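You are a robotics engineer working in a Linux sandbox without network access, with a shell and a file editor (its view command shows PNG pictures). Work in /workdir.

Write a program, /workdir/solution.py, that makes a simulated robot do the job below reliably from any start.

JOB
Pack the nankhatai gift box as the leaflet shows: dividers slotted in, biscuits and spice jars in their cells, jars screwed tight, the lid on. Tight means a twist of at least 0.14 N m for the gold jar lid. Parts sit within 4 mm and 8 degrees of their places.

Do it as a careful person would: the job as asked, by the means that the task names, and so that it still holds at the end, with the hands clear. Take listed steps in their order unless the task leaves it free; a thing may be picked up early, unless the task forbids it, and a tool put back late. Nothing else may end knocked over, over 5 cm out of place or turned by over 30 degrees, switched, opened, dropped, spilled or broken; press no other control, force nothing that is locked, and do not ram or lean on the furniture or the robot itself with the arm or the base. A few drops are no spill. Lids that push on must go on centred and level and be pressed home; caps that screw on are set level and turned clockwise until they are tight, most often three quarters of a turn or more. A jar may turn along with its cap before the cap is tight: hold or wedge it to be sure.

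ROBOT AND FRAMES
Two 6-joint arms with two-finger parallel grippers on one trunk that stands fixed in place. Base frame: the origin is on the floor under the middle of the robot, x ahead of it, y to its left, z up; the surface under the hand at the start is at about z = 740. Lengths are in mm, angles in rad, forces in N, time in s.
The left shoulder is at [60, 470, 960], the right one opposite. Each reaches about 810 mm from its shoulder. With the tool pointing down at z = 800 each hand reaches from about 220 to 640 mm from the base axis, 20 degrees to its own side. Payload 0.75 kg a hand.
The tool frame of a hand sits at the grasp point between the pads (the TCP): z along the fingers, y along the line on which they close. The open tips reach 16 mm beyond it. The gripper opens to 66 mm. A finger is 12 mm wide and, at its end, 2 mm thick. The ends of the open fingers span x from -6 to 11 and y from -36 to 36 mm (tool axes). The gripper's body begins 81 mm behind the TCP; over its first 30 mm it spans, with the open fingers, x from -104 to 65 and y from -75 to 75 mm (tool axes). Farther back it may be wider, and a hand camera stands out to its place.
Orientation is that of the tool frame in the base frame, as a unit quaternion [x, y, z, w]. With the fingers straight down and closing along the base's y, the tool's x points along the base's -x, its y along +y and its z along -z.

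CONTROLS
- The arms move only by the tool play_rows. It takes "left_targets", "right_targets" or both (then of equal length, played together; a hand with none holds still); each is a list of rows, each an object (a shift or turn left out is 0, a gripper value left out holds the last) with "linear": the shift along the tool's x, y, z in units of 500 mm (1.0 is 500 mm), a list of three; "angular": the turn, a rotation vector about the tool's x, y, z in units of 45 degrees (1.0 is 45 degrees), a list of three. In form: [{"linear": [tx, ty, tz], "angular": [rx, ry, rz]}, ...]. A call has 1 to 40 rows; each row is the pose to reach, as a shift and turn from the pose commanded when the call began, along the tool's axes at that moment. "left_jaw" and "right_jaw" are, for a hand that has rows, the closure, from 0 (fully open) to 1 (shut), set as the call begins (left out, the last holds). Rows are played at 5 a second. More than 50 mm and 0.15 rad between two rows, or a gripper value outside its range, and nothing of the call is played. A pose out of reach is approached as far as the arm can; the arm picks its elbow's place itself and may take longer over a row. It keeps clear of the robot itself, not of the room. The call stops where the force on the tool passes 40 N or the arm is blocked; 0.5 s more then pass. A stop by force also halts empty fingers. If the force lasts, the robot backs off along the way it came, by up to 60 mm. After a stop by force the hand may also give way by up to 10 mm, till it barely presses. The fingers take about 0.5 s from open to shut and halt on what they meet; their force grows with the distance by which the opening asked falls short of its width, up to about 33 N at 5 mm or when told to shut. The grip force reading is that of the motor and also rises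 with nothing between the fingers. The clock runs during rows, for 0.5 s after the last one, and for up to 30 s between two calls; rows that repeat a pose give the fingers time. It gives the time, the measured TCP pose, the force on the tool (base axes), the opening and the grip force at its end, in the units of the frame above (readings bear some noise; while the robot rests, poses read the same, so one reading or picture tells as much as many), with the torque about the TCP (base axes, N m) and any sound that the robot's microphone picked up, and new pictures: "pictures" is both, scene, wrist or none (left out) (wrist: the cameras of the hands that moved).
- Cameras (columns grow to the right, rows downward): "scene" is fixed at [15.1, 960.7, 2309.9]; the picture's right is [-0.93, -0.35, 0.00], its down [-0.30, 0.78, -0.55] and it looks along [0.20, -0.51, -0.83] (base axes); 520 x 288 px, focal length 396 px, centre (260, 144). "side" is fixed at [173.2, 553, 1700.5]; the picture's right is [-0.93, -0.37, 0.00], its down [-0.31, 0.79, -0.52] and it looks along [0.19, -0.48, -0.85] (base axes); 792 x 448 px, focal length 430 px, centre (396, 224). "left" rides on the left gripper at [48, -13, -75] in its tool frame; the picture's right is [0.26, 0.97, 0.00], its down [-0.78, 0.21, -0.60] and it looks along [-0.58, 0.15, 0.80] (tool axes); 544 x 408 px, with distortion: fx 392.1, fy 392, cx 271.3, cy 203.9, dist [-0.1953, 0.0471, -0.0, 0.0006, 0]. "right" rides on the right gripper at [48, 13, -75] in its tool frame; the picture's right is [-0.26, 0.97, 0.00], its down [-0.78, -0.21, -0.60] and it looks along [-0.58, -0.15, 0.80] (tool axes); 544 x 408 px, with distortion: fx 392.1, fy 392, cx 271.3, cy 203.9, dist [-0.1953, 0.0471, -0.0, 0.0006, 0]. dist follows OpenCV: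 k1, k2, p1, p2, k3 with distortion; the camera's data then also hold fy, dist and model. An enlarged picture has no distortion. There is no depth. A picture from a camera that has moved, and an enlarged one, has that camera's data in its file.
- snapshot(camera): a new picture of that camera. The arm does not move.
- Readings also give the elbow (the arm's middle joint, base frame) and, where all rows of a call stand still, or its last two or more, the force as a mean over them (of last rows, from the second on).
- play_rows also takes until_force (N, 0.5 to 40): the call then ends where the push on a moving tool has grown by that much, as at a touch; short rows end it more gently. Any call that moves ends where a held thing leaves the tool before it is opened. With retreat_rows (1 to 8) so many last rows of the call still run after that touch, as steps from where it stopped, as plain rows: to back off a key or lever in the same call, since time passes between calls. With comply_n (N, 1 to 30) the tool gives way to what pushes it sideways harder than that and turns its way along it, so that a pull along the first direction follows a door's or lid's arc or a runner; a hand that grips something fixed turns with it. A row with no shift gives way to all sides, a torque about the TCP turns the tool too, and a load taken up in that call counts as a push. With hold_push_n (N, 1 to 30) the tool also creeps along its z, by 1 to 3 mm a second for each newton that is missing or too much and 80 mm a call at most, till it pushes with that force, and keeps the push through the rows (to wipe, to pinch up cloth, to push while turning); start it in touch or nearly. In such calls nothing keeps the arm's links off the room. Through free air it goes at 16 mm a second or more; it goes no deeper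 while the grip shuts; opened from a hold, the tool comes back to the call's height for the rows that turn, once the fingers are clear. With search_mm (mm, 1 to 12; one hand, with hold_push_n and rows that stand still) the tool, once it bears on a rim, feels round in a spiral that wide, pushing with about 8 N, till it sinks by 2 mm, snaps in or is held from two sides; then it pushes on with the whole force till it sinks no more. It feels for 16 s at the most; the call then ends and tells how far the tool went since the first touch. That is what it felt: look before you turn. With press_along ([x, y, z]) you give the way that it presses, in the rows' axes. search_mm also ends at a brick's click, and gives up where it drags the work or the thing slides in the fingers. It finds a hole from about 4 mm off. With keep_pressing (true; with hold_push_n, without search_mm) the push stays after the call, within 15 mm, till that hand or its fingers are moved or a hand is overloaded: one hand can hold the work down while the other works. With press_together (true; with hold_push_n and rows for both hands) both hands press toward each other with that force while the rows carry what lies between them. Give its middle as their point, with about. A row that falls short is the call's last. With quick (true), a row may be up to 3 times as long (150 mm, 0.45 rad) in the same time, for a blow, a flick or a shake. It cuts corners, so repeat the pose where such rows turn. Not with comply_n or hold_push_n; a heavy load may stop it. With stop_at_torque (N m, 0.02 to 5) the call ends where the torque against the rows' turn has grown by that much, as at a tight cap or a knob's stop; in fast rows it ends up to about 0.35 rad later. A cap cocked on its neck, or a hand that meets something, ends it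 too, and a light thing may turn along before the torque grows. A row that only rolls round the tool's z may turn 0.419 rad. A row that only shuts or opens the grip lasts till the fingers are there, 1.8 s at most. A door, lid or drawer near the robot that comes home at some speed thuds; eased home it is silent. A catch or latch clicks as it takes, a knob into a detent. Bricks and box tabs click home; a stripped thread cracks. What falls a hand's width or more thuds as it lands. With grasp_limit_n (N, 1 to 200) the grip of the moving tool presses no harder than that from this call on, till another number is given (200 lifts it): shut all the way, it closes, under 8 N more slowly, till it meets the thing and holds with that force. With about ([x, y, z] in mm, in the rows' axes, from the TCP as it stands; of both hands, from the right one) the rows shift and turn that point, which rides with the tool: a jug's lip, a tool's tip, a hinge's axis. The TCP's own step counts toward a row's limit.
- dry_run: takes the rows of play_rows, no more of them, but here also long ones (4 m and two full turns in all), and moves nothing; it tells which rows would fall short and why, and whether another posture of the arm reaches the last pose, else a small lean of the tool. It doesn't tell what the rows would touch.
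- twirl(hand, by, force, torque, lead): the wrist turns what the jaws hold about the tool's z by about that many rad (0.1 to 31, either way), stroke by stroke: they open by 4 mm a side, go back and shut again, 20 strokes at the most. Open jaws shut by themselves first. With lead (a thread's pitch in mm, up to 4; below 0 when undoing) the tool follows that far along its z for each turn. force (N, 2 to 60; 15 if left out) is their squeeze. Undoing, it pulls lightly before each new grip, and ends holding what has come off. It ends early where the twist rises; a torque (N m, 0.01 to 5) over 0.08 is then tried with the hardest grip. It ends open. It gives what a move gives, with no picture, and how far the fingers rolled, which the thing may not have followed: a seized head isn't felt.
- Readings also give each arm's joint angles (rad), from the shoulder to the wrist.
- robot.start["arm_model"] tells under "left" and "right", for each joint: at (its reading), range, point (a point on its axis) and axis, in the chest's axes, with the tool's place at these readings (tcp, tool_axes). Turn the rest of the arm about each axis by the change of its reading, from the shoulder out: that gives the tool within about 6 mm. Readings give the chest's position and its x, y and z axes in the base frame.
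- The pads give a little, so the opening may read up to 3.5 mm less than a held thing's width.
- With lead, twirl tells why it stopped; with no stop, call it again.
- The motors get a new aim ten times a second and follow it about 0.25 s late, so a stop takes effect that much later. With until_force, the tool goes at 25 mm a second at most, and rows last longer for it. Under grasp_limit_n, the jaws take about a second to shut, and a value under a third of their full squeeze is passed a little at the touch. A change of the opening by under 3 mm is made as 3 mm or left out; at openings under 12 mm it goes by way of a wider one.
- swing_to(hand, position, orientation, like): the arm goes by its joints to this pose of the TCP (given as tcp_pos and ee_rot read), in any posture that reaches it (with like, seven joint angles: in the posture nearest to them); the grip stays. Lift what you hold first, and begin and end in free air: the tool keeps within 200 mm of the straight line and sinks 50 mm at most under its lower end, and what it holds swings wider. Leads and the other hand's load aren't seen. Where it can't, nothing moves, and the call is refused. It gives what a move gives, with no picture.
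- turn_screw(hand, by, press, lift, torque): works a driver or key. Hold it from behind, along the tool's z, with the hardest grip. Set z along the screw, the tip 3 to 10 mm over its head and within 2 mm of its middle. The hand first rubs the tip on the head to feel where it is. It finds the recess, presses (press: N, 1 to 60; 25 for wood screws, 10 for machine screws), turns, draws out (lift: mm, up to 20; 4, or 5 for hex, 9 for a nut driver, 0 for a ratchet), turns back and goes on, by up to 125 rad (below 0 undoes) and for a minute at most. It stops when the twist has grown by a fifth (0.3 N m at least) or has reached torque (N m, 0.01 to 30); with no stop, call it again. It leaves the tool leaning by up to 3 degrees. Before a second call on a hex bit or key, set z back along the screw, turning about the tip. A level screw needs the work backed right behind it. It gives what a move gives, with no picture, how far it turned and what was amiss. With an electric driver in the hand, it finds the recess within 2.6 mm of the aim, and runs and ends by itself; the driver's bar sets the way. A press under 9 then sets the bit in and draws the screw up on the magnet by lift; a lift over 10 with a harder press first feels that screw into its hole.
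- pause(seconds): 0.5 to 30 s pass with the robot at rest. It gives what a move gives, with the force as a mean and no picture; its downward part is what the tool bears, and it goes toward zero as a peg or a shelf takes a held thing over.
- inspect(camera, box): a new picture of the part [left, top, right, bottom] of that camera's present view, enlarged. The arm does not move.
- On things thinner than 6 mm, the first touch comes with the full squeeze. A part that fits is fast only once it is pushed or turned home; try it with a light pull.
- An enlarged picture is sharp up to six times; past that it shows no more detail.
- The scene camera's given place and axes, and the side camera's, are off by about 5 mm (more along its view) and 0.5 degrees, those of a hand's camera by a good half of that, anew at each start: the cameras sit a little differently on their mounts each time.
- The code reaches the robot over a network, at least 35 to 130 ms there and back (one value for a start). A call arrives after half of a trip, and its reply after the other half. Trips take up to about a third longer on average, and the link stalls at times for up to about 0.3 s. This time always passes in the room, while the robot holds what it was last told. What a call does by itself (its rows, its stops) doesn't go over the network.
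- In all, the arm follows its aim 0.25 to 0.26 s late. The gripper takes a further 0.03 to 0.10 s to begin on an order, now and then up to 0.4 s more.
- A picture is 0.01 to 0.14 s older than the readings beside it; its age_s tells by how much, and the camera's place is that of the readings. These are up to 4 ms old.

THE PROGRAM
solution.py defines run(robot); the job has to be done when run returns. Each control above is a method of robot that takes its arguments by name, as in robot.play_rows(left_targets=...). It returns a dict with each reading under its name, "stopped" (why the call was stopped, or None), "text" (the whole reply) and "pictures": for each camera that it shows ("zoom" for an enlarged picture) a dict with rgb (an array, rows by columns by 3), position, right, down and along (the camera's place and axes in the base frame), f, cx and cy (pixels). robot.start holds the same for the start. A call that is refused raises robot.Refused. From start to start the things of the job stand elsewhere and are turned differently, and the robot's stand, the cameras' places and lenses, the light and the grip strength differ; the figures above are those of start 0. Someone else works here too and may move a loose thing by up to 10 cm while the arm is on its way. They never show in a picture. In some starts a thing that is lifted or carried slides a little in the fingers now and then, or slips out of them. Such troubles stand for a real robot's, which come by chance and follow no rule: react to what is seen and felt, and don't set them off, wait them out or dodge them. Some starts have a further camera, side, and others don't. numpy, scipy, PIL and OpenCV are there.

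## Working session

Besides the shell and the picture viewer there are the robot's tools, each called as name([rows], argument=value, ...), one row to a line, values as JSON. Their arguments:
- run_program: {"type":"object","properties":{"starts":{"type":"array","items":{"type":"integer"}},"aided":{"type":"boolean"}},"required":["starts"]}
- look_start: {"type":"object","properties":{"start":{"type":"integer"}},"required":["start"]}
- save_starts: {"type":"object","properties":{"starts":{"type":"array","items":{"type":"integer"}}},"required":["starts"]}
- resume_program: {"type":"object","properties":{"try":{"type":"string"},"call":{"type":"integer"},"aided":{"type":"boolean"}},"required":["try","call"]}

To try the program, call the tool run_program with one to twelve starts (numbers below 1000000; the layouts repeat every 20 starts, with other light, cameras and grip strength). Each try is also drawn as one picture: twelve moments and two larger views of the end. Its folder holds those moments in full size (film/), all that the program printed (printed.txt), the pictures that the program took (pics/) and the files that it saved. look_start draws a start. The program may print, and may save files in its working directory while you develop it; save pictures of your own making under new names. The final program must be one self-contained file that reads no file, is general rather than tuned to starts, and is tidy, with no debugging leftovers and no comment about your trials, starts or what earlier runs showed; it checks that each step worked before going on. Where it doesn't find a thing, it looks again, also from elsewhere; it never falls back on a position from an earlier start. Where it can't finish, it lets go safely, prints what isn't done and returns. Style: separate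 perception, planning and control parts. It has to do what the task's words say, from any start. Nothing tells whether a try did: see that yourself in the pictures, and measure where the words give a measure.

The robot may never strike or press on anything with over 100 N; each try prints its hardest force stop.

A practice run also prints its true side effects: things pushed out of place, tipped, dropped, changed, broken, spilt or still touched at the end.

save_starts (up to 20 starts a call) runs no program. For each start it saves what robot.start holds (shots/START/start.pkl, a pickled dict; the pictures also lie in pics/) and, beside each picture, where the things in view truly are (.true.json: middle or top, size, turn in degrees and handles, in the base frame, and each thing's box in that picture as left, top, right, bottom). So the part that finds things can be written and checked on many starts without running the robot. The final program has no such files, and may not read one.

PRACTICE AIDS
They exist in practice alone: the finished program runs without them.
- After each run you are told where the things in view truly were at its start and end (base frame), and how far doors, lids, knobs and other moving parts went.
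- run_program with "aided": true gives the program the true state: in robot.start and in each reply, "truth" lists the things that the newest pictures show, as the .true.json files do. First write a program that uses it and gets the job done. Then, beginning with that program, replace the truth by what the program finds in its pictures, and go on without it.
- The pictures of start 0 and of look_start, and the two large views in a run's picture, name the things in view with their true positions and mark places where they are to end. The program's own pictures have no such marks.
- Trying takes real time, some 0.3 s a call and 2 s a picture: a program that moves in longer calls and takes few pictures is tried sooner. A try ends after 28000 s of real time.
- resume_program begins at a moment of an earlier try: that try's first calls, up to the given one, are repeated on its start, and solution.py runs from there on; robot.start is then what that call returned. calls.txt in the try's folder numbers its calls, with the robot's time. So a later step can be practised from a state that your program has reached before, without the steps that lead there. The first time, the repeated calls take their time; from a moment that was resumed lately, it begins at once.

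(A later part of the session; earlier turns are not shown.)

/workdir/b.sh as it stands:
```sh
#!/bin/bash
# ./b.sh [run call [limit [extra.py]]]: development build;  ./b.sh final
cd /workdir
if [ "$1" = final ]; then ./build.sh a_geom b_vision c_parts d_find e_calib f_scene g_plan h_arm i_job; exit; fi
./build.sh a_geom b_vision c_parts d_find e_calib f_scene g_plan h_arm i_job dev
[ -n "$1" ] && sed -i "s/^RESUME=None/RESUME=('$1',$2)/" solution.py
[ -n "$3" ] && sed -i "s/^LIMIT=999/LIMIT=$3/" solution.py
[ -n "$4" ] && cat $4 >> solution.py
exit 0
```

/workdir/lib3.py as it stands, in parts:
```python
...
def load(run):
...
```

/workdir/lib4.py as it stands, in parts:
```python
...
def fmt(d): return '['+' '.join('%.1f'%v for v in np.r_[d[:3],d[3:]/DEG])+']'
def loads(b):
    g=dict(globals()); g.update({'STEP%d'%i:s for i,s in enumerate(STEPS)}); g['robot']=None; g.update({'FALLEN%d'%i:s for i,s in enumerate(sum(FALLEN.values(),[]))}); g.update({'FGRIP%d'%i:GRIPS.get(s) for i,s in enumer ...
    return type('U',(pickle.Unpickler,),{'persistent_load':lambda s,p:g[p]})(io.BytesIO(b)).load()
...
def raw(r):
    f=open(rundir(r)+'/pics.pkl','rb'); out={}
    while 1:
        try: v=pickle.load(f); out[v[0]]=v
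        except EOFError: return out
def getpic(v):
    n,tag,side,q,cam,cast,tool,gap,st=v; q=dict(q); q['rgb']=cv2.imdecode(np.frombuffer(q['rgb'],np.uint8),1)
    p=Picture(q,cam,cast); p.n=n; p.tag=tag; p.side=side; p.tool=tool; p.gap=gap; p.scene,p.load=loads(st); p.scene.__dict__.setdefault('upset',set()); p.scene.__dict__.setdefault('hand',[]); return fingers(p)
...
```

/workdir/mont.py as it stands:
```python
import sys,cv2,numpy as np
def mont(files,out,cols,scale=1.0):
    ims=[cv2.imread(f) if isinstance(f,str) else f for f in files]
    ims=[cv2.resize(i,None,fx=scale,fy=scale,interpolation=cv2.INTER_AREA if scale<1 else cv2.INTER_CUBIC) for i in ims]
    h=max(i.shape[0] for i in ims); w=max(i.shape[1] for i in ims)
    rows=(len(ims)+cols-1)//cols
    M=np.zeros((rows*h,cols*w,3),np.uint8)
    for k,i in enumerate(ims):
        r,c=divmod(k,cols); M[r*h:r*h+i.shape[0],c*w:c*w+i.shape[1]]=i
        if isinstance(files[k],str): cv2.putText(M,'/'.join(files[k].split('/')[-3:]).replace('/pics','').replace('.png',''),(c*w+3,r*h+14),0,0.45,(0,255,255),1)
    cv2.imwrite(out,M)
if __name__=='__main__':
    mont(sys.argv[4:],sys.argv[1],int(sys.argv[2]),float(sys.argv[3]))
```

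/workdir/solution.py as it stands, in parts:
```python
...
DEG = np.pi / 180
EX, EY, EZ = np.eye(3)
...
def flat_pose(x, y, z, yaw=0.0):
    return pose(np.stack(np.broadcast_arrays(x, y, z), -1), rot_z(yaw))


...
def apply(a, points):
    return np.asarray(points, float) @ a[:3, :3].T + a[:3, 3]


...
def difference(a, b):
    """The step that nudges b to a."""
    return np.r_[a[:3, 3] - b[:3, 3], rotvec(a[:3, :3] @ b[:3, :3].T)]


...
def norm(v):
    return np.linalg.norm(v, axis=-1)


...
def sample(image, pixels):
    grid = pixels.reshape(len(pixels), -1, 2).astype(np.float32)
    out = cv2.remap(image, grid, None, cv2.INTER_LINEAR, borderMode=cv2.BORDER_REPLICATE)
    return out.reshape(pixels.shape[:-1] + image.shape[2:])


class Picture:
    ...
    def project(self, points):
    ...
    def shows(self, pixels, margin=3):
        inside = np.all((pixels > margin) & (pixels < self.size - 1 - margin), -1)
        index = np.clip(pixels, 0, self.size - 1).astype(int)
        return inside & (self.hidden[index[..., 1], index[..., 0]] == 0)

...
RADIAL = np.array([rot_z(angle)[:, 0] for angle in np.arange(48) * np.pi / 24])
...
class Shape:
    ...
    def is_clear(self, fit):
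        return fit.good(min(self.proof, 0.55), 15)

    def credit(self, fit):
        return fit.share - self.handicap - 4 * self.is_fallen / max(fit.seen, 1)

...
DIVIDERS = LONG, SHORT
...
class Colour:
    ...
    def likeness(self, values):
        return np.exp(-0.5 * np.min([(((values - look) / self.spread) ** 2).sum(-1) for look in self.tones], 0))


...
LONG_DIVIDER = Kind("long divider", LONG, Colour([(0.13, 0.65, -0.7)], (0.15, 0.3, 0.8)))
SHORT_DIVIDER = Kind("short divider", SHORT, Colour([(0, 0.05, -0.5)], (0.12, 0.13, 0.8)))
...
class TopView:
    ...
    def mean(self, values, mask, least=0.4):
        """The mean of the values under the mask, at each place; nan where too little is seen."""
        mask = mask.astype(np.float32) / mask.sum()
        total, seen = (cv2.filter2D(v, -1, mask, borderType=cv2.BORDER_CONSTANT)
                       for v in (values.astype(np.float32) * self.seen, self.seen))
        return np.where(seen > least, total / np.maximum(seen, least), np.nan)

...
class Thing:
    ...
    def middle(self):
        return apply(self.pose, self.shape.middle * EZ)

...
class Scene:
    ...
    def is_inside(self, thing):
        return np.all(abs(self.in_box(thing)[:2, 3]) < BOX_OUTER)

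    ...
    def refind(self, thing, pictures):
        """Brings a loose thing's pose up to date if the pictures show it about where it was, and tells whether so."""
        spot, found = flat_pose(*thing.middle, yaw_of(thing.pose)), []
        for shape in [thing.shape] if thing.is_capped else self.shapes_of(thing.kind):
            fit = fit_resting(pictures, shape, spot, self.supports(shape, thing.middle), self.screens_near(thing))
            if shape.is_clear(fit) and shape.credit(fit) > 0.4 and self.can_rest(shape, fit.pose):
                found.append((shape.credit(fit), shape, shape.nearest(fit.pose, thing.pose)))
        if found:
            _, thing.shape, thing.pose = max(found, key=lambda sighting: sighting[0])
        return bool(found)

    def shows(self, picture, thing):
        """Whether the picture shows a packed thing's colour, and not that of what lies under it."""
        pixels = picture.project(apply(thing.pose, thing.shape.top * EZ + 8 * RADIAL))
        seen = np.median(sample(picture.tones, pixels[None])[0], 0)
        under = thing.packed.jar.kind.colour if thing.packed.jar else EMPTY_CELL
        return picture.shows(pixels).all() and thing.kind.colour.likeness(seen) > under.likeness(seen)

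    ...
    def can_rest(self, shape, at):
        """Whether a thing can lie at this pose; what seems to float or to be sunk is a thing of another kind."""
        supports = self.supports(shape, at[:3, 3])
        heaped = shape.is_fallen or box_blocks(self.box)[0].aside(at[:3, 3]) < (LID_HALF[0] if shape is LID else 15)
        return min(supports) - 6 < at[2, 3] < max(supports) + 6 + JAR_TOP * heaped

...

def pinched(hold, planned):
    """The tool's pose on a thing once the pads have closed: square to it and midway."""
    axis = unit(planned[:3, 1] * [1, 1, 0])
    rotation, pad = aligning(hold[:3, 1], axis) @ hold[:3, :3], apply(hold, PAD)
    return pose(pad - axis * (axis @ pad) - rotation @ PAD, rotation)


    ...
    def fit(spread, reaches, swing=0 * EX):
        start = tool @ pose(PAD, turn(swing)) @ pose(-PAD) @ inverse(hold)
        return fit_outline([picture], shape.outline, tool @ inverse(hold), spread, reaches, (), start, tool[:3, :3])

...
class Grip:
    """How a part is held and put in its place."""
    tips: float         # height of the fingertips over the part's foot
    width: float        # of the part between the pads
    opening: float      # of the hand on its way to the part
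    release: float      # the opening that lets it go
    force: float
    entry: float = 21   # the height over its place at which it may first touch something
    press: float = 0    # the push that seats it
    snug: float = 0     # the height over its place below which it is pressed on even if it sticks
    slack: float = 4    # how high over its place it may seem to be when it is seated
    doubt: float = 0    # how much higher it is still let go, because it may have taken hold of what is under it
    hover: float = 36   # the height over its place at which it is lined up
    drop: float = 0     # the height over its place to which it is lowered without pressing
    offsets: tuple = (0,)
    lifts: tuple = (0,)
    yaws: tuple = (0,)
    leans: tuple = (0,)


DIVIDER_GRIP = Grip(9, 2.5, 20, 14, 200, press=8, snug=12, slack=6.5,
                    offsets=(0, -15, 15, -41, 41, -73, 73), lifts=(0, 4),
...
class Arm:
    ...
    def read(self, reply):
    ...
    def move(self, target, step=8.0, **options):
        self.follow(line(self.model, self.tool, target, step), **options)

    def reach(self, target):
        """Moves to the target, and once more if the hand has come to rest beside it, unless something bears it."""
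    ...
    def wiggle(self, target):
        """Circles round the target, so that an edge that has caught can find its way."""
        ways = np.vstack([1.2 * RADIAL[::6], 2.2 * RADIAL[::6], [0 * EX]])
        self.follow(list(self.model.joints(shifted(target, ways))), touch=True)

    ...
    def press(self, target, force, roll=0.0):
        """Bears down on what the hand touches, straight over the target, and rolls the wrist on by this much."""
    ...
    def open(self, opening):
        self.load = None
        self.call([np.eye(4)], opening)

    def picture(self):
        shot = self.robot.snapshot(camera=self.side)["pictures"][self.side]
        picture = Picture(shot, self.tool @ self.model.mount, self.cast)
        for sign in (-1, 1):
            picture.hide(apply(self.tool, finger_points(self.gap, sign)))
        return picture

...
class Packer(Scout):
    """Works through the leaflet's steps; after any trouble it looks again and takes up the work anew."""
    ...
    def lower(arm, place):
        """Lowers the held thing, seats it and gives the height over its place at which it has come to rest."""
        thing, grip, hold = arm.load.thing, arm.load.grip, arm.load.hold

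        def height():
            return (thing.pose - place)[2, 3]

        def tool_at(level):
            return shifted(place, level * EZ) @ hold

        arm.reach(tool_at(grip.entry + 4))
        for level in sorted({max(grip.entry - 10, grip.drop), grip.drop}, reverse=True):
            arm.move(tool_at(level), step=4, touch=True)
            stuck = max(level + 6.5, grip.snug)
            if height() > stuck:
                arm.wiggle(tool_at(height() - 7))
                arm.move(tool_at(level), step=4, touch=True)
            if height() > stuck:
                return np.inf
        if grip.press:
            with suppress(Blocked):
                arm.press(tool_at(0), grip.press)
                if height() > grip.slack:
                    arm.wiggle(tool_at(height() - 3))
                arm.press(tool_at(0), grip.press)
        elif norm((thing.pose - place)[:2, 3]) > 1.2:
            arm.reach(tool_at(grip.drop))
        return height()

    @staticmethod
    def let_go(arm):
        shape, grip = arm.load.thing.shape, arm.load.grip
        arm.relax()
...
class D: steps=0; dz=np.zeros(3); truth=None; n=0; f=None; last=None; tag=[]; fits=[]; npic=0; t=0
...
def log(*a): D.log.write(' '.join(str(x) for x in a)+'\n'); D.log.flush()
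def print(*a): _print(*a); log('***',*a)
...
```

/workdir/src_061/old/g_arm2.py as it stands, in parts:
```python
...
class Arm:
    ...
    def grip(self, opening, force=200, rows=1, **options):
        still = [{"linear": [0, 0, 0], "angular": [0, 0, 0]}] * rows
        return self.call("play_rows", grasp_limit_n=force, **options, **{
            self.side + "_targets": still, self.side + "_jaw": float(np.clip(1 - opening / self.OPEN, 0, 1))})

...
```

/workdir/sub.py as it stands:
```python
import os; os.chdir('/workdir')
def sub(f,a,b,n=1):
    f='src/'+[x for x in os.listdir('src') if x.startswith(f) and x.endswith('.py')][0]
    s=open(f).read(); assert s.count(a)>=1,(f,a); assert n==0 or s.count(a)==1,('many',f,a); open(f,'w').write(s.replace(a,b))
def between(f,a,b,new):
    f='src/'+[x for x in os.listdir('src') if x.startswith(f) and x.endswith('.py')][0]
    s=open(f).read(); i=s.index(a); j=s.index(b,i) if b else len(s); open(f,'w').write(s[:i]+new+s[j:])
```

```bash
cd /workdir && cat lib4.py; grep -n "wiggle" src/*.py
```

```text
import pickle,cv2,numpy as np,glob,time,io,sys
exec(''.join(open(f'/workdir/src/{n}.py').read() for n in ('a_geom','b_vision','c_parts','d_find','e_calib','f_scene','g_plan','h_arm','i_job')))
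from mont import mont
np.set_printoptions(precision=1,suppress=True,linewidth=200)
_l=open('/workdir/lib2.py').read(); exec(_l[_l.index('def ray'):_l.index('def log(')])
def fmt(d): return '['+' '.join('%.1f'%v for v in np.r_[d[:3],d[3:]/DEG])+']'
def loads(b):
    g=dict(globals()); g.update({'STEP%d'%i:s for i,s in enumerate(STEPS)}); g['robot']=None; g.update({'FALLEN%d'%i:s for i,s in enumerate(sum(FALLEN.values(),[]))}); g.update({'FGRIP%d'%i:GRIPS.get(s) for i,s in enumerate(sum(FALLEN.values(),[]))})
    return type('U',(pickle.Unpickler,),{'persistent_load':lambda s,p:g[p]})(io.BytesIO(b)).load()
def rundir(r): return glob.glob('/workdir/runs/%03d_*'%r)[0] if isinstance(r,int) else '/workdir/runs/'+r
def raw(r):
    f=open(rundir(r)+'/pics.pkl','rb'); out={}
    while 1:
        try: v=pickle.load(f); out[v[0]]=v
        except EOFError: return out
def getpic(v):
    n,tag,side,q,cam,cast,tool,gap,st=v; q=dict(q); q['rgb']=cv2.imdecode(np.frombuffer(q['rgb'],np.uint8),1)
    p=Picture(q,cam,cast); p.n=n; p.tag=tag; p.side=side; p.tool=tool; p.gap=gap; p.scene,p.load=loads(st); p.scene.__dict__.setdefault('upset',set()); p.scene.__dict__.setdefault('hand',[]); return fingers(p)
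def overlay(p,k=1.5,things=True):
    sc=p.scene; im=draw(p,box_outline,sc.box if sc.box is not None else np.eye(4),k,col=(255,255,0))
    for t in sc.things if things else []:
        P=p.tool@inverse(p.load.hold) if p.load and p.load.thing is t else t.pose
        if (P[:3,3]-p.camera[:3,3])@p.camera[:3,2]>30: draw(p,t.shape.outline,P,k,im,(0,255,0))
    cv2.putText(im,str(p.n),(5,20),0,.7,(0,255,255),2); return im
def sheet(ims,cols,name='v/o.png'):
    h=max(i.shape[0] for i in ims); w=max(i.shape[1] for i in ims); rows=-(-len(ims)//cols); out=np.zeros((rows*h,cols*w,3),np.uint8)
    for i,m in enumerate(ims): out[i//cols*h:i//cols*h+m.shape[0],i%cols*w:i%cols*w+m.shape[1]]=m
    cv2.imwrite('/workdir/'+name,out)
src/dev.py:84:    wrap(Arm,'wiggle',lambda r,b,arm,T: log('     wiggle',fmt(difference(arm.tool,T))))
src/h_arm.py:119:    def wiggle(self, target):
src/i_job.py:402:                arm.wiggle(tool_at(height() - 7))
src/i_job.py:410:                    arm.wiggle(tool_at(height() - 3))
src/i_job.py:507:                    arm.wiggle(load.origin @ load.hold)
```

```bash
cd /workdir && python3 - <<'E'
from sub import *
sub('g_','''    snug: float = 0     # the height over its place below which it is pressed on even if it sticks
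''','')
sub('g_','''    drop: float = 0     # the height over its place to which it is lowered without pressing
''','''    drop: float = 0     # the height over its place to which it is lowered without pressing
    circles: tuple = ()     # the radii in which it is rubbed about while an end of it lies on the box's rim
''')
sub('g_','press=8, snug=12, slack=6.5,','press=8, slack=3.5, doubt=3, circles=(4, 6, 8),')
sub('h_','''    def wiggle(self, target):
        """Circles round the target, so that an edge that has caught can find its way."""
        ways = np.vstack([1.2 * RADIAL[::6], 2.2 * RADIAL[::6], [0 * EX]])
''','''    def wiggle(self, target, radii=(1.2, 2.2)):
        """Circles round the target (clockwise for a radius below 0), so that a caught edge can find its way."""
        ways = np.vstack([RADIAL[::6] * [abs(radius), radius, 0] for radius in radii] + [0 * EX])
''')
between('i_','''        arm.reach(tool_at(grip.entry + 4))''','''        elif norm((thing.pose - place)''','''        arm.reach(tool_at(grip.entry + 4))
        for level in sorted({max(grip.entry - 10, grip.drop), grip.drop}, reverse=True):
            arm.move(tool_at(level), step=4, touch=True)
            if height() > level + 6.5:
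                if grip.circles:
                    break
                arm.wiggle(tool_at(height() - 7))
                arm.move(tool_at(level), step=4, touch=True)
            if height() > level + 6.5:
                return np.inf
        if grip.press:
            with suppress(Blocked):
                arm.press(tool_at(0), grip.press)
                if height() > grip.slack:
                    arm.wiggle(tool_at(height() - 3))
                arm.press(tool_at(0), grip.press)
                for radius in grip.circles:
                    if height() > grip.slack:
                        arm.wiggle(tool_at(height() - 4), (radius, -radius))
                        arm.press(tool_at(0), grip.press)
                        arm.press(tool_at(0), grip.press)
''')
sub('f_','''            if shape.is_clear(fit) and shape.credit(fit) > 0.4 and self.can_rest(shape, fit.pose):
''','''            is_kind = not shape.is_strip or divider_kind(pictures[0], shape, fit.pose) is thing.kind
            if shape.is_clear(fit) and is_kind and shape.credit(fit) > 0.4 and self.can_rest(shape, fit.pose):
''')
sub('f_','''def pinched(hold, planned):''','''def divider_kind(picture, shape, at):
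    """Which kind of divider the picture shows at this pose: their outlines are much alike, their colours aren't."""
    pixels = picture.project(apply(at, np.outer(np.arange(-80, 81, 5), EX) + shape.middle * EZ))
    seen = sample(picture.tones, pixels[None])[0][picture.shows(pixels)]
    return max((LONG_DIVIDER, SHORT_DIVIDER), key=lambda kind: kind.colour.likeness(seen).sum())


def pinched(hold, planned):''')
sub('dev',"lambda r,b,arm,T: log('     wiggle',fmt(difference(arm.tool,T))))","lambda r,b,arm,T,*a: log('     wiggle',*a,fmt(difference(arm.tool,T))))")
E
cat > inject.py <<'E'
_lower0=Packer.lower; _rng=np.random.default_rng(os.getpid()); _errs={}
def _lower1(arm,place):
    t=arm.load.thing
    if t.shape in DIVIDERS:
        e=_errs.setdefault(D.steps,_rng.uniform(-1,1,3)*[4.5,2.5,1.2]); log('  INJECT',e)
        place=place@flat_pose(e[0],e[1],0,e[2]*DEG)
    return _lower0(arm,place)
Packer.lower=staticmethod(_lower1)
E
./b.sh && sed -i 's/^LIMIT=999/LIMIT=4/' solution.py && cat inject.py >> solution.py && python3 -c "import ast;ast.parse(open('solution.py').read())"
cat > tcol.py <<'E'
from lib4 import *
import sys
res=[]
for r in sorted(glob.glob('runs/0[56][136]_*/pics.pkl')):
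    R=raw(r.split('/')[1])
    for n,v in R.items():
        if v[1].endswith('grasp/look_closely/picture') or v[1].endswith('grasp/look_closely'):
            if n+1 not in R: continue
            try: p=getpic(v); sc,_=loads(R[n+1][-1])
            except Exception as e: continue
            c=[t for t in sc.things if t.shape.is_strip and not t.packed and p.shows(p.project(t.middle[None]))[0] and norm(t.middle-p.camera[:3,3])<420]
            if not c: continue
            t=min(c,key=lambda t:norm(p.project(t.middle[None])[0]-[271,100]))
            if norm(p.project(t.middle[None])[0]-[271,100])>25: continue
            px=p.project(apply(t.pose,np.outer(np.arange(-80,81,5),EX)+t.shape.middle*EZ)); seen=sample(p.tones,px[None])[0][p.shows(px)]
            l=[k.colour.likeness(seen).mean() for k in (LONG_DIVIDER,SHORT_DIVIDER)]
            own,oth=(l if t.kind is LONG_DIVIDER else l[::-1])
            res.append((own-oth,own,oth,r,n,t.kind.name,t.shape.is_fallen,len(seen),bool(sc.is_inside(t))))
print(len(res))
for x in sorted(res)[:10]: print('%.2f %.2f %.2f'%x[:3],*x[3:])
print([ ('%.2f'%x[0],x[6],x[8]) for x in res if x[6] or x[8]])
E
python3 tcol.py
```

```text
0
[]
```

```bash
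cd /workdir && python3 - <<'E'
from lib4 import *
R=raw('063_start441')
for n in range(40,56): print(n,R[n][1])
try: getpic(R[45])
except Exception as e: print(repr(e))
E
```

```text
40 survey
41 find_box
42 do/slide_box/find_box
43 do/slide_box
44 do/slide_box/check_box/find_box
45 do/grasp/locate/look_closely
46 do/grasp
47 do/put/line_up
48 do/put/line_up/find_box
49 do/put/line_up
50 do/check_box/find_box
51 do/grasp/locate/look_closely
52 do/grasp
53 do/put/line_up
54 do/check_box/find_box
55 do/grasp/locate/look_closely
```

```bash
cd /workdir && sed -i "s#if v\[1\].endswith.*#if v[1].endswith('locate/look_closely'):#" tcol.py && python3 tcol.py
```

```text
130
0.49 0.67 0.18 runs/051_start209/pics.pkl 144 short divider False 33 True
0.66 0.75 0.09 runs/061_start406/pics.pkl 57 short divider False 33 False
0.67 0.78 0.11 runs/061_start406/pics.pkl 53 short divider False 33 False
0.68 0.83 0.15 runs/061_start407/pics.pkl 50 short divider False 33 False
0.69 0.74 0.05 runs/051_start209/pics.pkl 150 short divider True 33 False
0.69 0.83 0.14 runs/056_start311/pics.pkl 54 short divider False 33 False
0.69 0.81 0.12 runs/056_start311/pics.pkl 50 short divider False 33 False
0.75 0.88 0.13 runs/061_start407/pics.pkl 54 short divider False 33 False
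0.80 0.83 0.03 runs/056_start313/pics.pkl 42 long divider False 33 False
0.81 0.83 0.03 runs/056_start301/pics.pkl 45 long divider False 33 False
[('0.49', False, True), ('0.69', True, False)]
```

run_program(starts=[441,203,439,302,405,408,412,413,414,420], aided=true)

```text
start 441: the program ran to its end; ended at 536 s after 261 calls; force stops 0; side effects: none; picture: runs/064_start441/film.png
truly, at the start (base frame, mm): gift box middle [498.0, -83.0, 753.0], turned -93.0 degrees; long divider middle [490.0, 185.0, 758.0], turned -94.0 degrees; long divider middle [530.0, 182.0, 758.0], turned -94.0 degrees; short divider middle [570.0, 180.0, 758.0], turned -94.0 degrees; short divider middle [610.0, 177.0, 758.0], turned -94.0 degrees; square saffron jar middle [443.0, 233.0, 770.0], turned -1.0 degrees; square pistachio jar middle [371.0, 91.0, 770.0], turned 80.0 degrees; square clove jar middle [333.0, 306.0, 770.0], turned -135.0 degrees; cardamom biscuit case middle [335.0, -536.0, 756.0], turned -153.0 degrees; rose biscuit case middle [300.0, -246.0, 764.0], turned -34.0 degrees; cocoa biscuit case middle [317.0, -437.0, 764.0], turned -90.0 degrees; cocoa biscuit case middle [387.0, -273.0, 764.0], turned -90.0 degrees; rose biscuit case middle [494.0, -531.0, 756.0], turned -166.0 degrees; cardamom biscuit case middle [317.0, -355.0, 764.0], turned -90.0 degrees; gift box lid middle [532.0, -355.0, 786.0], turned -90.0 degrees; gold jar lid middle [558.0, 393.0, 746.0], turned -176.0 degrees
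truly, at the end (base frame, mm): gift box middle [326.0, -35.0, 753.0], turned -100.0 degrees; long divider middle [298.0, -30.0, 756.0], turned -100.0 degrees; long divider middle [355.0, -39.0, 756.0], turned -100.0 degrees; short divider middle [332.0, -4.0, 756.0], turned -10.0 degrees; short divider middle [608.0, 178.0, 758.0], turned -94.0 degrees; square saffron jar middle [441.0, 234.0, 770.0], turned -1.0 degrees; square pistachio jar middle [369.0, 92.0, 770.0], turned 80.0 degrees; square clove jar middle [331.0, 307.0, 770.0], turned -135.0 degrees; cardamom biscuit case middle [335.0, -536.0, 756.0], turned -153.0 degrees; rose biscuit case middle [300.0, -246.0, 764.0], turned -34.0 degrees; cocoa biscuit case middle [317.0, -437.0, 764.0], turned -90.0 degrees; cocoa biscuit case middle [387.0, -273.0, 764.0], turned -90.0 degrees; rose biscuit case middle [494.0, -531.0, 756.0], turned -166.0 degrees; cardamom biscuit case middle [317.0, -355.0, 764.0], turned -90.0 degrees; gift box lid middle [532.0, -355.0, 786.0], turned -90.0 degrees; gold jar lid middle [558.0, 393.0, 746.0], turned -176.0 degrees
The long divider has caught on something.
The long divider has caught on something.
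The short divider isn't in its place.
Giving up: limit.
Not done: short divider in its place; saffron jar in its place; pistachio jar in its place; clove jar in its place; lid on the saffron jar; lid on the pistachio jar; lid on the clove jar; saffron jar screwed tight; pistachio jar screwed tight; clove jar screwed tight; cocoa biscuit in its place; rose biscuit in its place; cardamom biscuit in its place; cardamom biscuit in its place; rose biscuit in its place; cocoa biscuit in its place; box lid in its place.

start 203: the program ran to its end; ended at 617 s after 309 calls; force stops 0; side effects: none; picture: runs/064_start203/film.png
truly, at the start (base frame, mm): gift box middle [513.0, -26.0, 753.0], turned 83.0 degrees; long divider middle [480.0, 250.0, 758.0], turned -90.0 degrees; long divider middle [520.0, 250.0, 758.0], turned -90.0 degrees; short divider middle [560.0, 250.0, 758.0], turned -90.0 degrees; short divider middle [600.0, 250.0, 758.0], turned -90.0 degrees; square saffron jar middle [419.0, 258.0, 770.0], turned -73.0 degrees; square pistachio jar middle [410.0, 170.0, 770.0], turned -90.0 degrees; square clove jar middle [458.0, 409.0, 762.0], turned -81.0 degrees; cardamom biscuit case middle [305.0, -487.0, 756.0], turned 104.0 degrees; rose biscuit case middle [282.0, -222.0, 762.0], turned -97.0 degrees; cocoa biscuit case middle [326.0, -391.0, 764.0], turned -88.0 degrees; cocoa biscuit case middle [392.0, -225.0, 764.0], turned -88.0 degrees; rose biscuit case middle [391.0, -341.0, 764.0], turned 96.0 degrees; cardamom biscuit case middle [324.0, -309.0, 764.0], turned -88.0 degrees; gift box lid middle [542.0, -359.0, 786.0], turned -86.0 degrees; gold jar lid middle [359.0, 401.0, 746.0], turned 180.0 degrees
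truly, at the end (base frame, mm): gift box middle [323.0, 16.0, 753.0], turned 86.0 degrees; long divider middle [295.0, 18.0, 756.0], turned -94.0 degrees; long divider middle [352.0, 14.0, 756.0], turned -94.0 degrees; short divider middle [326.0, 47.0, 756.0], turned -4.0 degrees; short divider middle [321.0, -15.0, 756.0], turned -4.0 degrees; square saffron jar middle [337.0, 300.0, 770.0], turned -88.0 degrees; square pistachio jar middle [406.0, 171.0, 770.0], turned -90.0 degrees; square clove jar middle [458.0, 409.0, 762.0], turned -81.0 degrees; cardamom biscuit case middle [305.0, -487.0, 756.0], turned 104.0 degrees; rose biscuit case middle [282.0, -222.0, 762.0], turned -97.0 degrees; cocoa biscuit case middle [326.0, -391.0, 764.0], turned -88.0 degrees; cocoa biscuit case middle [392.0, -225.0, 764.0], turned -88.0 degrees; rose biscuit case middle [391.0, -341.0, 764.0], turned 96.0 degrees; cardamom biscuit case middle [324.0, -309.0, 764.0], turned -88.0 degrees; gift box lid middle [542.0, -359.0, 786.0], turned -86.0 degrees; gold jar lid middle [359.0, 401.0, 746.0], turned 180.0 degrees
The long divider has caught on something.
The short divider has caught on something.
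The short divider has caught on something.
The short divider has caught on something.
Giving up: limit.
Not done: saffron jar in its place; pistachio jar in its place; clove jar in its place; lid on the saffron jar; lid on the pistachio jar; lid on the clove jar; saffron jar screwed tight; pistachio jar screwed tight; clove jar screwed tight; cocoa biscuit in its place; rose biscuit in its place; cardamom biscuit in its place; cardamom biscuit in its place; rose biscuit in its place; cocoa biscuit in its place; box lid in its place.

start 439: the program ran to its end; ended at 755 s after 369 calls; force stops 0; side effects: none; picture: runs/064_start439/film.png
truly, at the start (base frame, mm): gift box middle [477.0, 35.0, 753.0], turned -94.0 degrees; long divider middle [480.0, 300.0, 758.0], turned -90.0 degrees; long divider middle [520.0, 300.0, 758.0], turned -90.0 degrees; short divider middle [560.0, 300.0, 758.0], turned -90.0 degrees; short divider middle [600.0, 300.0, 758.0], turned -90.0 degrees; square saffron jar middle [403.0, 379.0, 770.0], turned 81.0 degrees; square pistachio jar middle [424.0, 197.0, 770.0], turned 44.0 degrees; square clove jar middle [316.0, 438.0, 766.0], turned 176.0 degrees; cardamom biscuit case middle [386.0, -239.0, 764.0], turned -89.0 degrees; rose biscuit case middle [315.0, -158.0, 764.0], turned -89.0 degrees; cocoa biscuit case middle [441.0, -404.0, 756.0], turned 106.0 degrees; cocoa biscuit case middle [385.0, -157.0, 764.0], turned -89.0 degrees; rose biscuit case middle [347.0, -373.0, 762.0], turned 112.0 degrees; cardamom biscuit case middle [313.0, -260.0, 764.0], turned -59.0 degrees; gift box lid middle [531.0, -236.0, 786.0], turned -89.0 degrees; gold jar lid middle [399.0, 454.0, 746.0], turned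 -109.0 degrees
truly, at the end (base frame, mm): gift box middle [350.0, 41.0, 753.0], turned -87.0 degrees; long divider middle [321.0, 40.0, 756.0], turned -87.0 degrees; long divider middle [379.0, 43.0, 756.0], turned -87.0 degrees; short divider middle [348.0, 73.0, 756.0], turned 3.0 degrees; short divider middle [598.0, 301.0, 758.0], turned -90.0 degrees; square saffron jar middle [401.0, 379.0, 770.0], turned 81.0 degrees; square pistachio jar middle [422.0, 197.0, 770.0], turned 44.0 degrees; square clove jar middle [315.0, 440.0, 766.0], turned 177.0 degrees; cardamom biscuit case middle [386.0, -239.0, 764.0], turned -89.0 degrees; rose biscuit case middle [315.0, -158.0, 764.0], turned -89.0 degrees; cocoa biscuit case middle [441.0, -404.0, 756.0], turned 106.0 degrees; cocoa biscuit case middle [385.0, -157.0, 764.0], turned -89.0 degrees; rose biscuit case middle [347.0, -373.0, 762.0], turned 112.0 degrees; cardamom biscuit case middle [313.0, -260.0, 764.0], turned -59.0 degrees; gift box lid middle [531.0, -236.0, 786.0], turned -89.0 degrees; gold jar lid middle [399.0, 454.0, 746.0], turned -109.0 degrees
The long divider has caught on something.
The long divider has caught on something.
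The long divider has caught on something.
The long divider has caught on something.
The long divider has caught on something.
The long divider has caught on something.
Trouble: the long divider won't go in.
The short divider has caught on something.
The short divider isn't in its place.
Giving up: limit.
Not done: short divider in its place; short divider in its place; saffron jar in its place; pistachio jar in its place; clove jar in its place; lid on the saffron jar; lid on the pistachio jar; lid on the clove jar; saffron jar screwed tight; pistachio jar screwed tight; clove jar screwed tight; cocoa biscuit in its place; rose biscuit in its place; cardamom biscuit in its place; cardamom biscuit in its place; rose biscuit in its place; cocoa biscuit in its place; box lid in its place.

start 302: the program ran to its end; ended at 780 s after 366 calls; force stops 0; side effects: none; picture: runs/064_start302/film.png
truly, at the start (base frame, mm): gift box middle [524.0, 40.0, 753.0], turned 177.0 degrees; long divider middle [480.0, 300.0, 758.0], turned -90.0 degrees; long divider middle [520.0, 300.0, 758.0], turned -90.0 degrees; short divider middle [560.0, 300.0, 758.0], turned -90.0 degrees; short divider middle [600.0, 300.0, 758.0], turned -90.0 degrees; square saffron jar middle [310.0, 452.0, 762.0], turned -90.0 degrees; square pistachio jar middle [433.0, 212.0, 770.0], turned 151.0 degrees; square clove jar middle [413.0, 289.0, 770.0], turned 18.0 degrees; cardamom biscuit case middle [388.0, -284.0, 764.0], turned 73.0 degrees; rose biscuit case middle [277.0, -144.0, 762.0], turned 40.0 degrees; cocoa biscuit case middle [342.0, -363.0, 764.0], turned 77.0 degrees; cocoa biscuit case middle [387.0, -173.0, 764.0], turned -90.0 degrees; rose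 biscuit case middle [445.0, -425.0, 756.0], turned 7.0 degrees; cardamom biscuit case middle [295.0, -272.0, 764.0], turned -123.0 degrees; gift box lid middle [532.0, -255.0, 786.0], turned -90.0 degrees; gold jar lid middle [485.0, 453.0, 746.0], turned -129.0 degrees
truly, at the end (base frame, mm): gift box middle [385.0, 52.0, 753.0], turned 175.0 degrees; long divider middle [387.0, 81.0, 756.0], turned -5.0 degrees; long divider middle [518.0, 300.0, 758.0], turned -90.0 degrees; short divider middle [558.0, 301.0, 758.0], turned -90.0 degrees; short divider middle [598.0, 301.0, 758.0], turned -90.0 degrees; square saffron jar middle [310.0, 452.0, 762.0], turned -90.0 degrees; square pistachio jar middle [431.0, 212.0, 770.0], turned 151.0 degrees; square clove jar middle [411.0, 289.0, 770.0], turned 18.0 degrees; cardamom biscuit case middle [388.0, -284.0, 764.0], turned 73.0 degrees; rose biscuit case middle [277.0, -144.0, 762.0], turned 40.0 degrees; cocoa biscuit case middle [342.0, -363.0, 764.0], turned 77.0 degrees; cocoa biscuit case middle [387.0, -173.0, 764.0], turned -90.0 degrees; rose biscuit case middle [445.0, -425.0, 756.0], turned 7.0 degrees; cardamom biscuit case middle [295.0, -272.0, 764.0], turned -123.0 degrees; gift box lid middle [532.0, -255.0, 786.0], turned -90.0 degrees; gold jar lid middle [485.0, 453.0, 746.0], turned -129.0 degrees
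The long divider has caught on something.
The long divider has caught on something.
The long divider has caught on something.
The long divider has caught on something.
The long divider has caught on something.
The long divider has caught on something.
Trouble: the long divider won't go in.
The long divider isn't in its place.
The long divider isn't in its place.
Giving up: limit.
Not done: long divider in its place; short divider in its place; short divider in its place; saffron jar in its place; pistachio jar in its place; clove jar in its place; lid on the saffron jar; lid on the pistachio jar; lid on the clove jar; saffron jar screwed tight; pistachio jar screwed tight; clove jar screwed tight; cocoa biscuit in its place; rose biscuit in its place; cardamom biscuit in its place; cardamom biscuit in its place; rose biscuit in its place; cocoa biscuit in its place; box lid in its place.

start 405: the program ran to its end; ended at 411 s after 195 calls; force stops 0; side effects: none; picture: runs/064_start405/film.png
truly, at the start (base frame, mm): gift box middle [494.0, 73.0, 753.0], turned -164.0 degrees; long divider middle [490.0, 344.0, 758.0], turned -91.0 degrees; long divider middle [529.0, 343.0, 758.0], turned -91.0 degrees; short divider middle [569.0, 342.0, 758.0], turned -91.0 degrees; short divider middle [609.0, 341.0, 758.0], turned -91.0 degrees; square saffron jar middle [420.0, 346.0, 770.0], turned -91.0 degrees; square pistachio jar middle [445.0, 268.0, 770.0], turned -99.0 degrees; square clove jar middle [331.0, 353.0, 770.0], turned 99.0 degrees; cardamom biscuit case middle [387.0, -205.0, 764.0], turned -90.0 degrees; rose biscuit case middle [317.0, -123.0, 764.0], turned -90.0 degrees; cocoa biscuit case middle [348.0, -299.0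, 764.0], turned -177.0 degrees; cocoa biscuit case middle [387.0, -123.0, 764.0], turned -90.0 degrees; rose biscuit case middle [295.0, -374.0, 756.0], turned -165.0 degrees; cardamom biscuit case middle [317.0, -205.0, 764.0], turned -90.0 degrees; gift box lid middle [532.0, -205.0, 786.0], turned -90.0 degrees; gold jar lid middle [299.0, 504.0, 746.0], turned -98.0 degrees
truly, at the end (base frame, mm): 
Giving up: limit.
Not done: saffron jar in its place; pistachio jar in its place; clove jar in its place; lid on the saffron jar; lid on the pistachio jar; lid on the clove jar; saffron jar screwed tight; pistachio jar screwed tight; clove jar screwed tight; cocoa biscuit in its place; rose biscuit in its place; cardamom biscuit in its place; cardamom biscuit in its place; rose biscuit in its place; cocoa biscuit in its place; box lid in its place.

start 408: the program ran to its end; ended at 750 s after 354 calls; force stops 0; side effects: none; picture: runs/064_start408/film.png
truly, at the start (base frame, mm): gift box middle [433.0, 73.0, 753.0], turned -159.0 degrees; long divider middle [480.0, 350.0, 758.0], turned -90.0 degrees; long divider middle [520.0, 350.0, 758.0], turned -90.0 degrees; short divider middle [560.0, 350.0, 758.0], turned -90.0 degrees; short divider middle [600.0, 350.0, 758.0], turned -90.0 degrees; square saffron jar middle [396.0, 354.0, 770.0], turned 147.0 degrees; square pistachio jar middle [410.0, 270.0, 770.0], turned -90.0 degrees; square clove jar middle [316.0, 346.0, 770.0], turned 108.0 degrees; cardamom biscuit case middle [387.0, -205.0, 764.0], turned -90.0 degrees; rose biscuit case middle [317.0, -123.0, 764.0], turned -90.0 degrees; cocoa biscuit case middle [294.0, -298.0, 764.0], turned -25.0 degrees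; cocoa biscuit case middle [387.0, -123.0, 764.0], turned -90.0 degrees; rose biscuit case middle [445.0, -374.0, 756.0], turned 40.0 degrees; cardamom biscuit case middle [317.0, -205.0, 764.0], turned -90.0 degrees; gift box lid middle [532.0, -205.0, 786.0], turned -90.0 degrees; gold jar lid middle [386.0, 499.0, 746.0], turned -70.0 degrees
truly, at the end (base frame, mm): 
The long divider has caught on something.
The long divider has caught on something.
The long divider has caught on something.
The long divider has caught on something.
The long divider has caught on something.
Giving up: limit.
Not done: saffron jar in its place; pistachio jar in its place; clove jar in its place; lid on the saffron jar; lid on the pistachio jar; lid on the clove jar; saffron jar screwed tight; pistachio jar screwed tight; clove jar screwed tight; cocoa biscuit in its place; rose biscuit in its place; cardamom biscuit in its place; cardamom biscuit in its place; rose biscuit in its place; cocoa biscuit in its place; box lid in its place.

start 412: the program ran to its end; ended at 577 s after 296 calls; force stops 0; side effects: none; picture: runs/064_start412/film.png
truly, at the start (base frame, mm): gift box middle [466.0, 42.0, 753.0], turned -86.0 degrees; long divider middle [480.0, 300.0, 758.0], turned -90.0 degrees; long divider middle [520.0, 300.0, 758.0], turned -90.0 degrees; short divider middle [560.0, 300.0, 758.0], turned -90.0 degrees; short divider middle [600.0, 300.0, 758.0], turned -90.0 degrees; square saffron jar middle [367.0, 318.0, 770.0], turned -8.0 degrees; square pistachio jar middle [418.0, 238.0, 770.0], turned -96.0 degrees; square clove jar middle [435.0, 398.0, 770.0], turned -96.0 degrees; cardamom biscuit case middle [387.0,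 -255.0, 764.0], turned -90.0 degrees; rose biscuit case middle [317.0, -173.0, 764.0], turned -90.0 degrees; cocoa biscuit case middle [385.0, -349.0, 764.0], turned -120.0 degrees; cocoa biscuit case middle [431.0, -136.0, 764.0], turned -128.0 degrees; rose biscuit case middle [317.0, -439.0, 756.0], turned -71.0 degrees; cardamom biscuit case middle [317.0, -255.0, 764.0], turned -90.0 degrees; gift box lid middle [554.0, -335.0, 785.0], turned -76.0 degrees; gold jar lid middle [311.0, 450.0, 746.0], turned 91.0 degrees
truly, at the end (base frame, mm): gift box middle [466.0, 42.0, 753.0], turned -75.0 degrees; long divider middle [439.0, 34.0, 756.0], turned -75.0 degrees; long divider middle [494.0, 50.0, 756.0], turned -75.0 degrees; short divider middle [560.0, 300.0, 758.0], turned -90.0 degrees; short divider middle [600.0, 300.0, 758.0], turned -90.0 degrees; square saffron jar middle [367.0, 318.0, 770.0], turned -8.0 degrees; square pistachio jar middle [418.0, 238.0, 770.0], turned -96.0 degrees; square clove jar middle [435.0, 398.0, 770.0], turned -96.0 degrees; cardamom biscuit case middle [387.0, -255.0, 764.0], turned -90.0 degrees; rose biscuit case middle [317.0, -173.0, 764.0], turned -90.0 degrees; cocoa biscuit case middle [385.0, -349.0, 764.0], turned -120.0 degrees; cocoa biscuit case middle [431.0, -136.0, 764.0], turned -128.0 degrees; rose biscuit case middle [317.0, -439.0, 756.0], turned -71.0 degrees; cardamom biscuit case middle [317.0, -255.0, 764.0], turned -90.0 degrees; gift box lid middle [554.0, -335.0, 785.0], turned -76.0 degrees; gold jar lid middle [311.0, 450.0, 746.0], turned 91.0 degrees
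The long divider has caught on something.
The long divider has caught on something.
The long divider isn't in its place.
The long divider has caught on something.
The long divider has caught on something.
The long divider isn't in its place.
Giving up: limit.
Not done: short divider in its place; short divider in its place; saffron jar in its place; pistachio jar in its place; clove jar in its place; lid on the saffron jar; lid on the pistachio jar; lid on the clove jar; saffron jar screwed tight; pistachio jar screwed tight; clove jar screwed tight; cocoa biscuit in its place; rose biscuit in its place; cardamom biscuit in its place; cardamom biscuit in its place; rose biscuit in its place; cocoa biscuit in its place; box lid in its place.

start 413: the program ran to its end; ended at 686 s after 341 calls; force stops 0; side effects: none; picture: runs/064_start413/film.png
truly, at the start (base frame, mm): gift box middle [465.0, 86.0, 753.0], turned -90.0 degrees; long divider middle [480.0, 350.0, 758.0], turned -90.0 degrees; long divider middle [520.0, 350.0, 758.0], turned -90.0 degrees; short divider middle [560.0, 350.0, 758.0], turned -90.0 degrees; short divider middle [600.0, 350.0, 758.0], turned -90.0 degrees; square saffron jar middle [428.0, 346.0, 770.0], turned -72.0 degrees; square pistachio jar middle [292.0, 331.0, 770.0], turned 178.0 degrees; square clove jar middle [410.0, 430.0, 770.0], turned -90.0 degrees; cardamom biscuit case middle [385.0, -183.0, 764.0], turned -94.0 degrees; rose biscuit case middle [321.0, -97.0, 764.0], turned -94.0 degrees; cocoa biscuit case middle [301.0, -278.0, 764.0], turned 15.0 degrees; cocoa biscuit case middle [391.0, -101.0, 764.0], turned -94.0 degrees; rose biscuit case middle [382.0, -373.0, 756.0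], turned 16.0 degrees; cardamom biscuit case middle [294.0, -181.0, 764.0], turned 1.0 degrees; gift box lid middle [530.0, -193.0, 786.0], turned -94.0 degrees; gold jar lid middle [299.0, 407.0, 754.0], turned -78.0 degrees
truly, at the end (base frame, mm): gift box middle [458.0, 85.0, 753.0], turned -84.0 degrees; long divider middle [486.0, 88.0, 756.0], turned -84.0 degrees; long divider middle [430.0, 83.0, 756.0], turned -85.0 degrees; short divider middle [455.0, 116.0, 756.0], turned 5.0 degrees; short divider middle [461.0, 55.0, 756.0], turned -174.0 degrees; square saffron jar middle [426.0, 347.0, 770.0], turned -72.0 degrees; square pistachio jar middle [290.0, 331.0, 770.0], turned 178.0 degrees; square clove jar middle [407.0, 430.0, 770.0], turned -90.0 degrees; cardamom biscuit case middle [385.0, -183.0, 764.0], turned -94.0 degrees; rose biscuit case middle [321.0, -97.0, 764.0], turned -94.0 degrees; cocoa biscuit case middle [301.0, -278.0, 764.0], turned 15.0 degrees; cocoa biscuit case middle [391.0, -101.0, 764.0], turned -94.0 degrees; rose biscuit case middle [382.0, -373.0, 756.0], turned 16.0 degrees; cardamom biscuit case middle [294.0, -181.0, 764.0], turned 1.0 degrees; gift box lid middle [530.0, -193.0, 786.0], turned -94.0 degrees; gold jar lid middle [296.0, 407.0, 754.0], turned -78.0 degrees
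The long divider has caught on something.
The long divider has caught on something.
The long divider has caught on something.
The long divider has caught on something.
The long divider has caught on something.
The short divider has caught on something.
Giving up: limit.
Not done: saffron jar in its place; pistachio jar in its place; clove jar in its place; lid on the saffron jar; lid on the pistachio jar; lid on the clove jar; saffron jar screwed tight; pistachio jar screwed tight; clove jar screwed tight; cocoa biscuit in its place; rose biscuit in its place; cardamom biscuit in its place; cardamom biscuit in its place; rose biscuit in its place; cocoa biscuit in its place; box lid in its place.

start 414: the program ran to its end; ended at 854 s after 386 calls; force stops 0; side effects: none; picture: runs/064_start414/film.png
truly, at the start (base frame, mm): gift box middle [454.0, -60.0, 753.0], turned -178.0 degrees; long divider middle [476.0, 240.0, 758.0], turned -91.0 degrees; long divider middle [516.0, 239.0, 758.0], turned -91.0 degrees; short divider middle [556.0, 238.0, 758.0], turned -91.0 degrees; short divider middle [596.0, 237.0, 758.0], turned -91.0 degrees; square saffron jar middle [296.0, 401.0, 762.0], turned 34.0 degrees; square pistachio jar middle [421.0, 144.0, 770.0], turned 137.0 degrees; square clove jar middle [457.0, 402.0, 762.0], turned 85.0 degrees; cardamom biscuit case middle [467.0, -456.0, 756.0], turned -6.0 degrees; rose biscuit case middle [306.0, -230.0, 764.0], turned -40.0 degrees; cocoa biscuit case middle [385.0, -419.0, 764.0], turned -100.0 degrees; cocoa biscuit case middle [393.0, -247.0, 764.0], turned -97.0 degrees; rose biscuit case middle [310.0, -482.0, 756.0], turned -148.0 degrees; cardamom biscuit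 case middle [317.0, -305.0, 764.0], turned -90.0 degrees; gift box lid middle [532.0, -305.0, 786.0], turned -90.0 degrees; gold jar lid middle [382.0, 343.0, 754.0], turned 20.0 degrees
truly, at the end (base frame, mm): gift box middle [346.0, -18.0, 753.0], turned 171.0 degrees; long divider middle [350.0, 10.0, 756.0], turned -9.0 degrees; long divider middle [513.0, 236.0, 763.0], turned -92.0 degrees; short divider middle [551.0, 239.0, 758.0], turned -91.0 degrees; short divider middle [591.0, 238.0, 758.0], turned -91.0 degrees; square saffron jar middle [296.0, 401.0, 762.0], turned 34.0 degrees; square pistachio jar middle [419.0, 144.0, 770.0], turned 137.0 degrees; square clove jar middle [457.0, 402.0, 762.0], turned 85.0 degrees; cardamom biscuit case middle [467.0, -456.0, 756.0], turned -6.0 degrees; rose biscuit case middle [306.0, -230.0, 764.0], turned -40.0 degrees; cocoa biscuit case middle [385.0, -419.0, 764.0], turned -100.0 degrees; cocoa biscuit case middle [393.0, -247.0, 764.0], turned -97.0 degrees; rose biscuit case middle [310.0, -482.0, 756.0], turned -148.0 degrees; cardamom biscuit case middle [317.0, -305.0, 764.0], turned -90.0 degrees; gift box lid middle [532.0, -305.0, 786.0], turned -90.0 degrees; gold jar lid middle [378.0, 343.0, 754.0], turned 20.0 degrees
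The long divider has caught on something.
The long divider has caught on something.
The long divider has caught on something.
The long divider has caught on something.
The long divider has caught on something.
The long divider has caught on something.
The long divider has caught on something.
Trouble: the long divider won't go in.
Trouble: the long divider is no longer where it was.
Trouble: the long divider isn't seen clearly.
Giving up: limit.
Not done: long divider in its place; short divider in its place; short divider in its place; saffron jar in its place; pistachio jar in its place; clove jar in its place; lid on the saffron jar; lid on the pistachio jar; lid on the clove jar; saffron jar screwed tight; pistachio jar screwed tight; clove jar screwed tight; cocoa biscuit in its place; rose biscuit in its place; cardamom biscuit in its place; cardamom biscuit in its place; rose biscuit in its place; cocoa biscuit in its place; box lid in its place.

start 420: the program ran to its end; ended at 563 s after 287 calls; force stops 0; side effects: none; picture: runs/064_start420/film.png
truly, at the start (base frame, mm): gift box middle [434.0, 25.0, 753.0], turned -77.0 degrees; long divider middle [480.0, 300.0, 758.0], turned -90.0 degrees; long divider middle [520.0, 300.0, 758.0], turned -90.0 degrees; short divider middle [560.0, 300.0, 758.0], turned -90.0 degrees; short divider middle [600.0, 300.0, 758.0], turned -90.0 degrees; square saffron jar middle [415.0, 373.0, 770.0], turned -23.0 degrees; square pistachio jar middle [429.0, 249.0, 770.0], turned -77.0 degrees; square clove jar middle [517.0, 474.0, 762.0], turned 68.0 degrees; cardamom biscuit case middle [315.0, -338.0, 764.0], turned 177.0 degrees; rose biscuit case middle [288.0, -155.0, 764.0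], turned -90.0 degrees; cocoa biscuit case middle [376.0, -438.0, 756.0], turned -170.0 degrees; cocoa biscuit case middle [360.0, -158.0, 764.0], turned 47.0 degrees; rose biscuit case middle [387.0, -337.0, 764.0], turned -90.0 degrees; cardamom biscuit case middle [317.0, -255.0, 764.0], turned -90.0 degrees; gift box lid middle [532.0, -255.0, 786.0], turned -90.0 degrees; gold jar lid middle [328.0, 417.0, 754.0], turned -39.0 degrees
truly, at the end (base frame, mm): gift box middle [428.0, 16.0, 753.0], turned -68.0 degrees; long divider middle [401.0, 6.0, 756.0], turned -68.0 degrees; long divider middle [522.0, 299.0, 766.0], turned -89.0 degrees; short divider middle [557.0, 301.0, 758.0], turned -90.0 degrees; short divider middle [597.0, 301.0, 758.0], turned -90.0 degrees; square saffron jar middle [412.0, 373.0, 770.0], turned -23.0 degrees; square pistachio jar middle [426.0, 250.0, 770.0], turned -77.0 degrees; square clove jar middle [517.0, 474.0, 762.0], turned 68.0 degrees; cardamom biscuit case middle [315.0, -338.0, 764.0], turned 177.0 degrees; rose biscuit case middle [288.0, -155.0, 764.0], turned -90.0 degrees; cocoa biscuit case middle [376.0, -438.0, 756.0], turned -170.0 degrees; cocoa biscuit case middle [360.0, -158.0, 764.0], turned 47.0 degrees; rose biscuit case middle [387.0, -337.0, 764.0], turned -90.0 degrees; cardamom biscuit case middle [317.0, -255.0, 764.0], turned -90.0 degrees; gift box lid middle [532.0, -255.0, 786.0], turned -90.0 degrees; gold jar lid middle [324.0, 417.0, 754.0], turned -39.0 degrees
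The long divider has caught on something.
The long divider has caught on something.
The long divider has caught on something.
The long divider has caught on something.
The long divider has caught on something.
The long divider has caught on something.
Trouble: the long divider won't go in.
Trouble: the long divider is no longer where it was.
Trouble: the long divider is no longer where it was.
Giving up: limit.
Not done: long divider in its place; short divider in its place; short divider in its place; saffron jar in its place; pistachio jar in its place; clove jar in its place; lid on the saffron jar; lid on the pistachio jar; lid on the clove jar; saffron jar screwed tight; pistachio jar screwed tight; clove jar screwed tight; cocoa biscuit in its place; rose biscuit in its place; cardamom biscuit in its place; cardamom biscuit in its place; rose biscuit in its place; cocoa biscuit in its place; box lid in its place.
```

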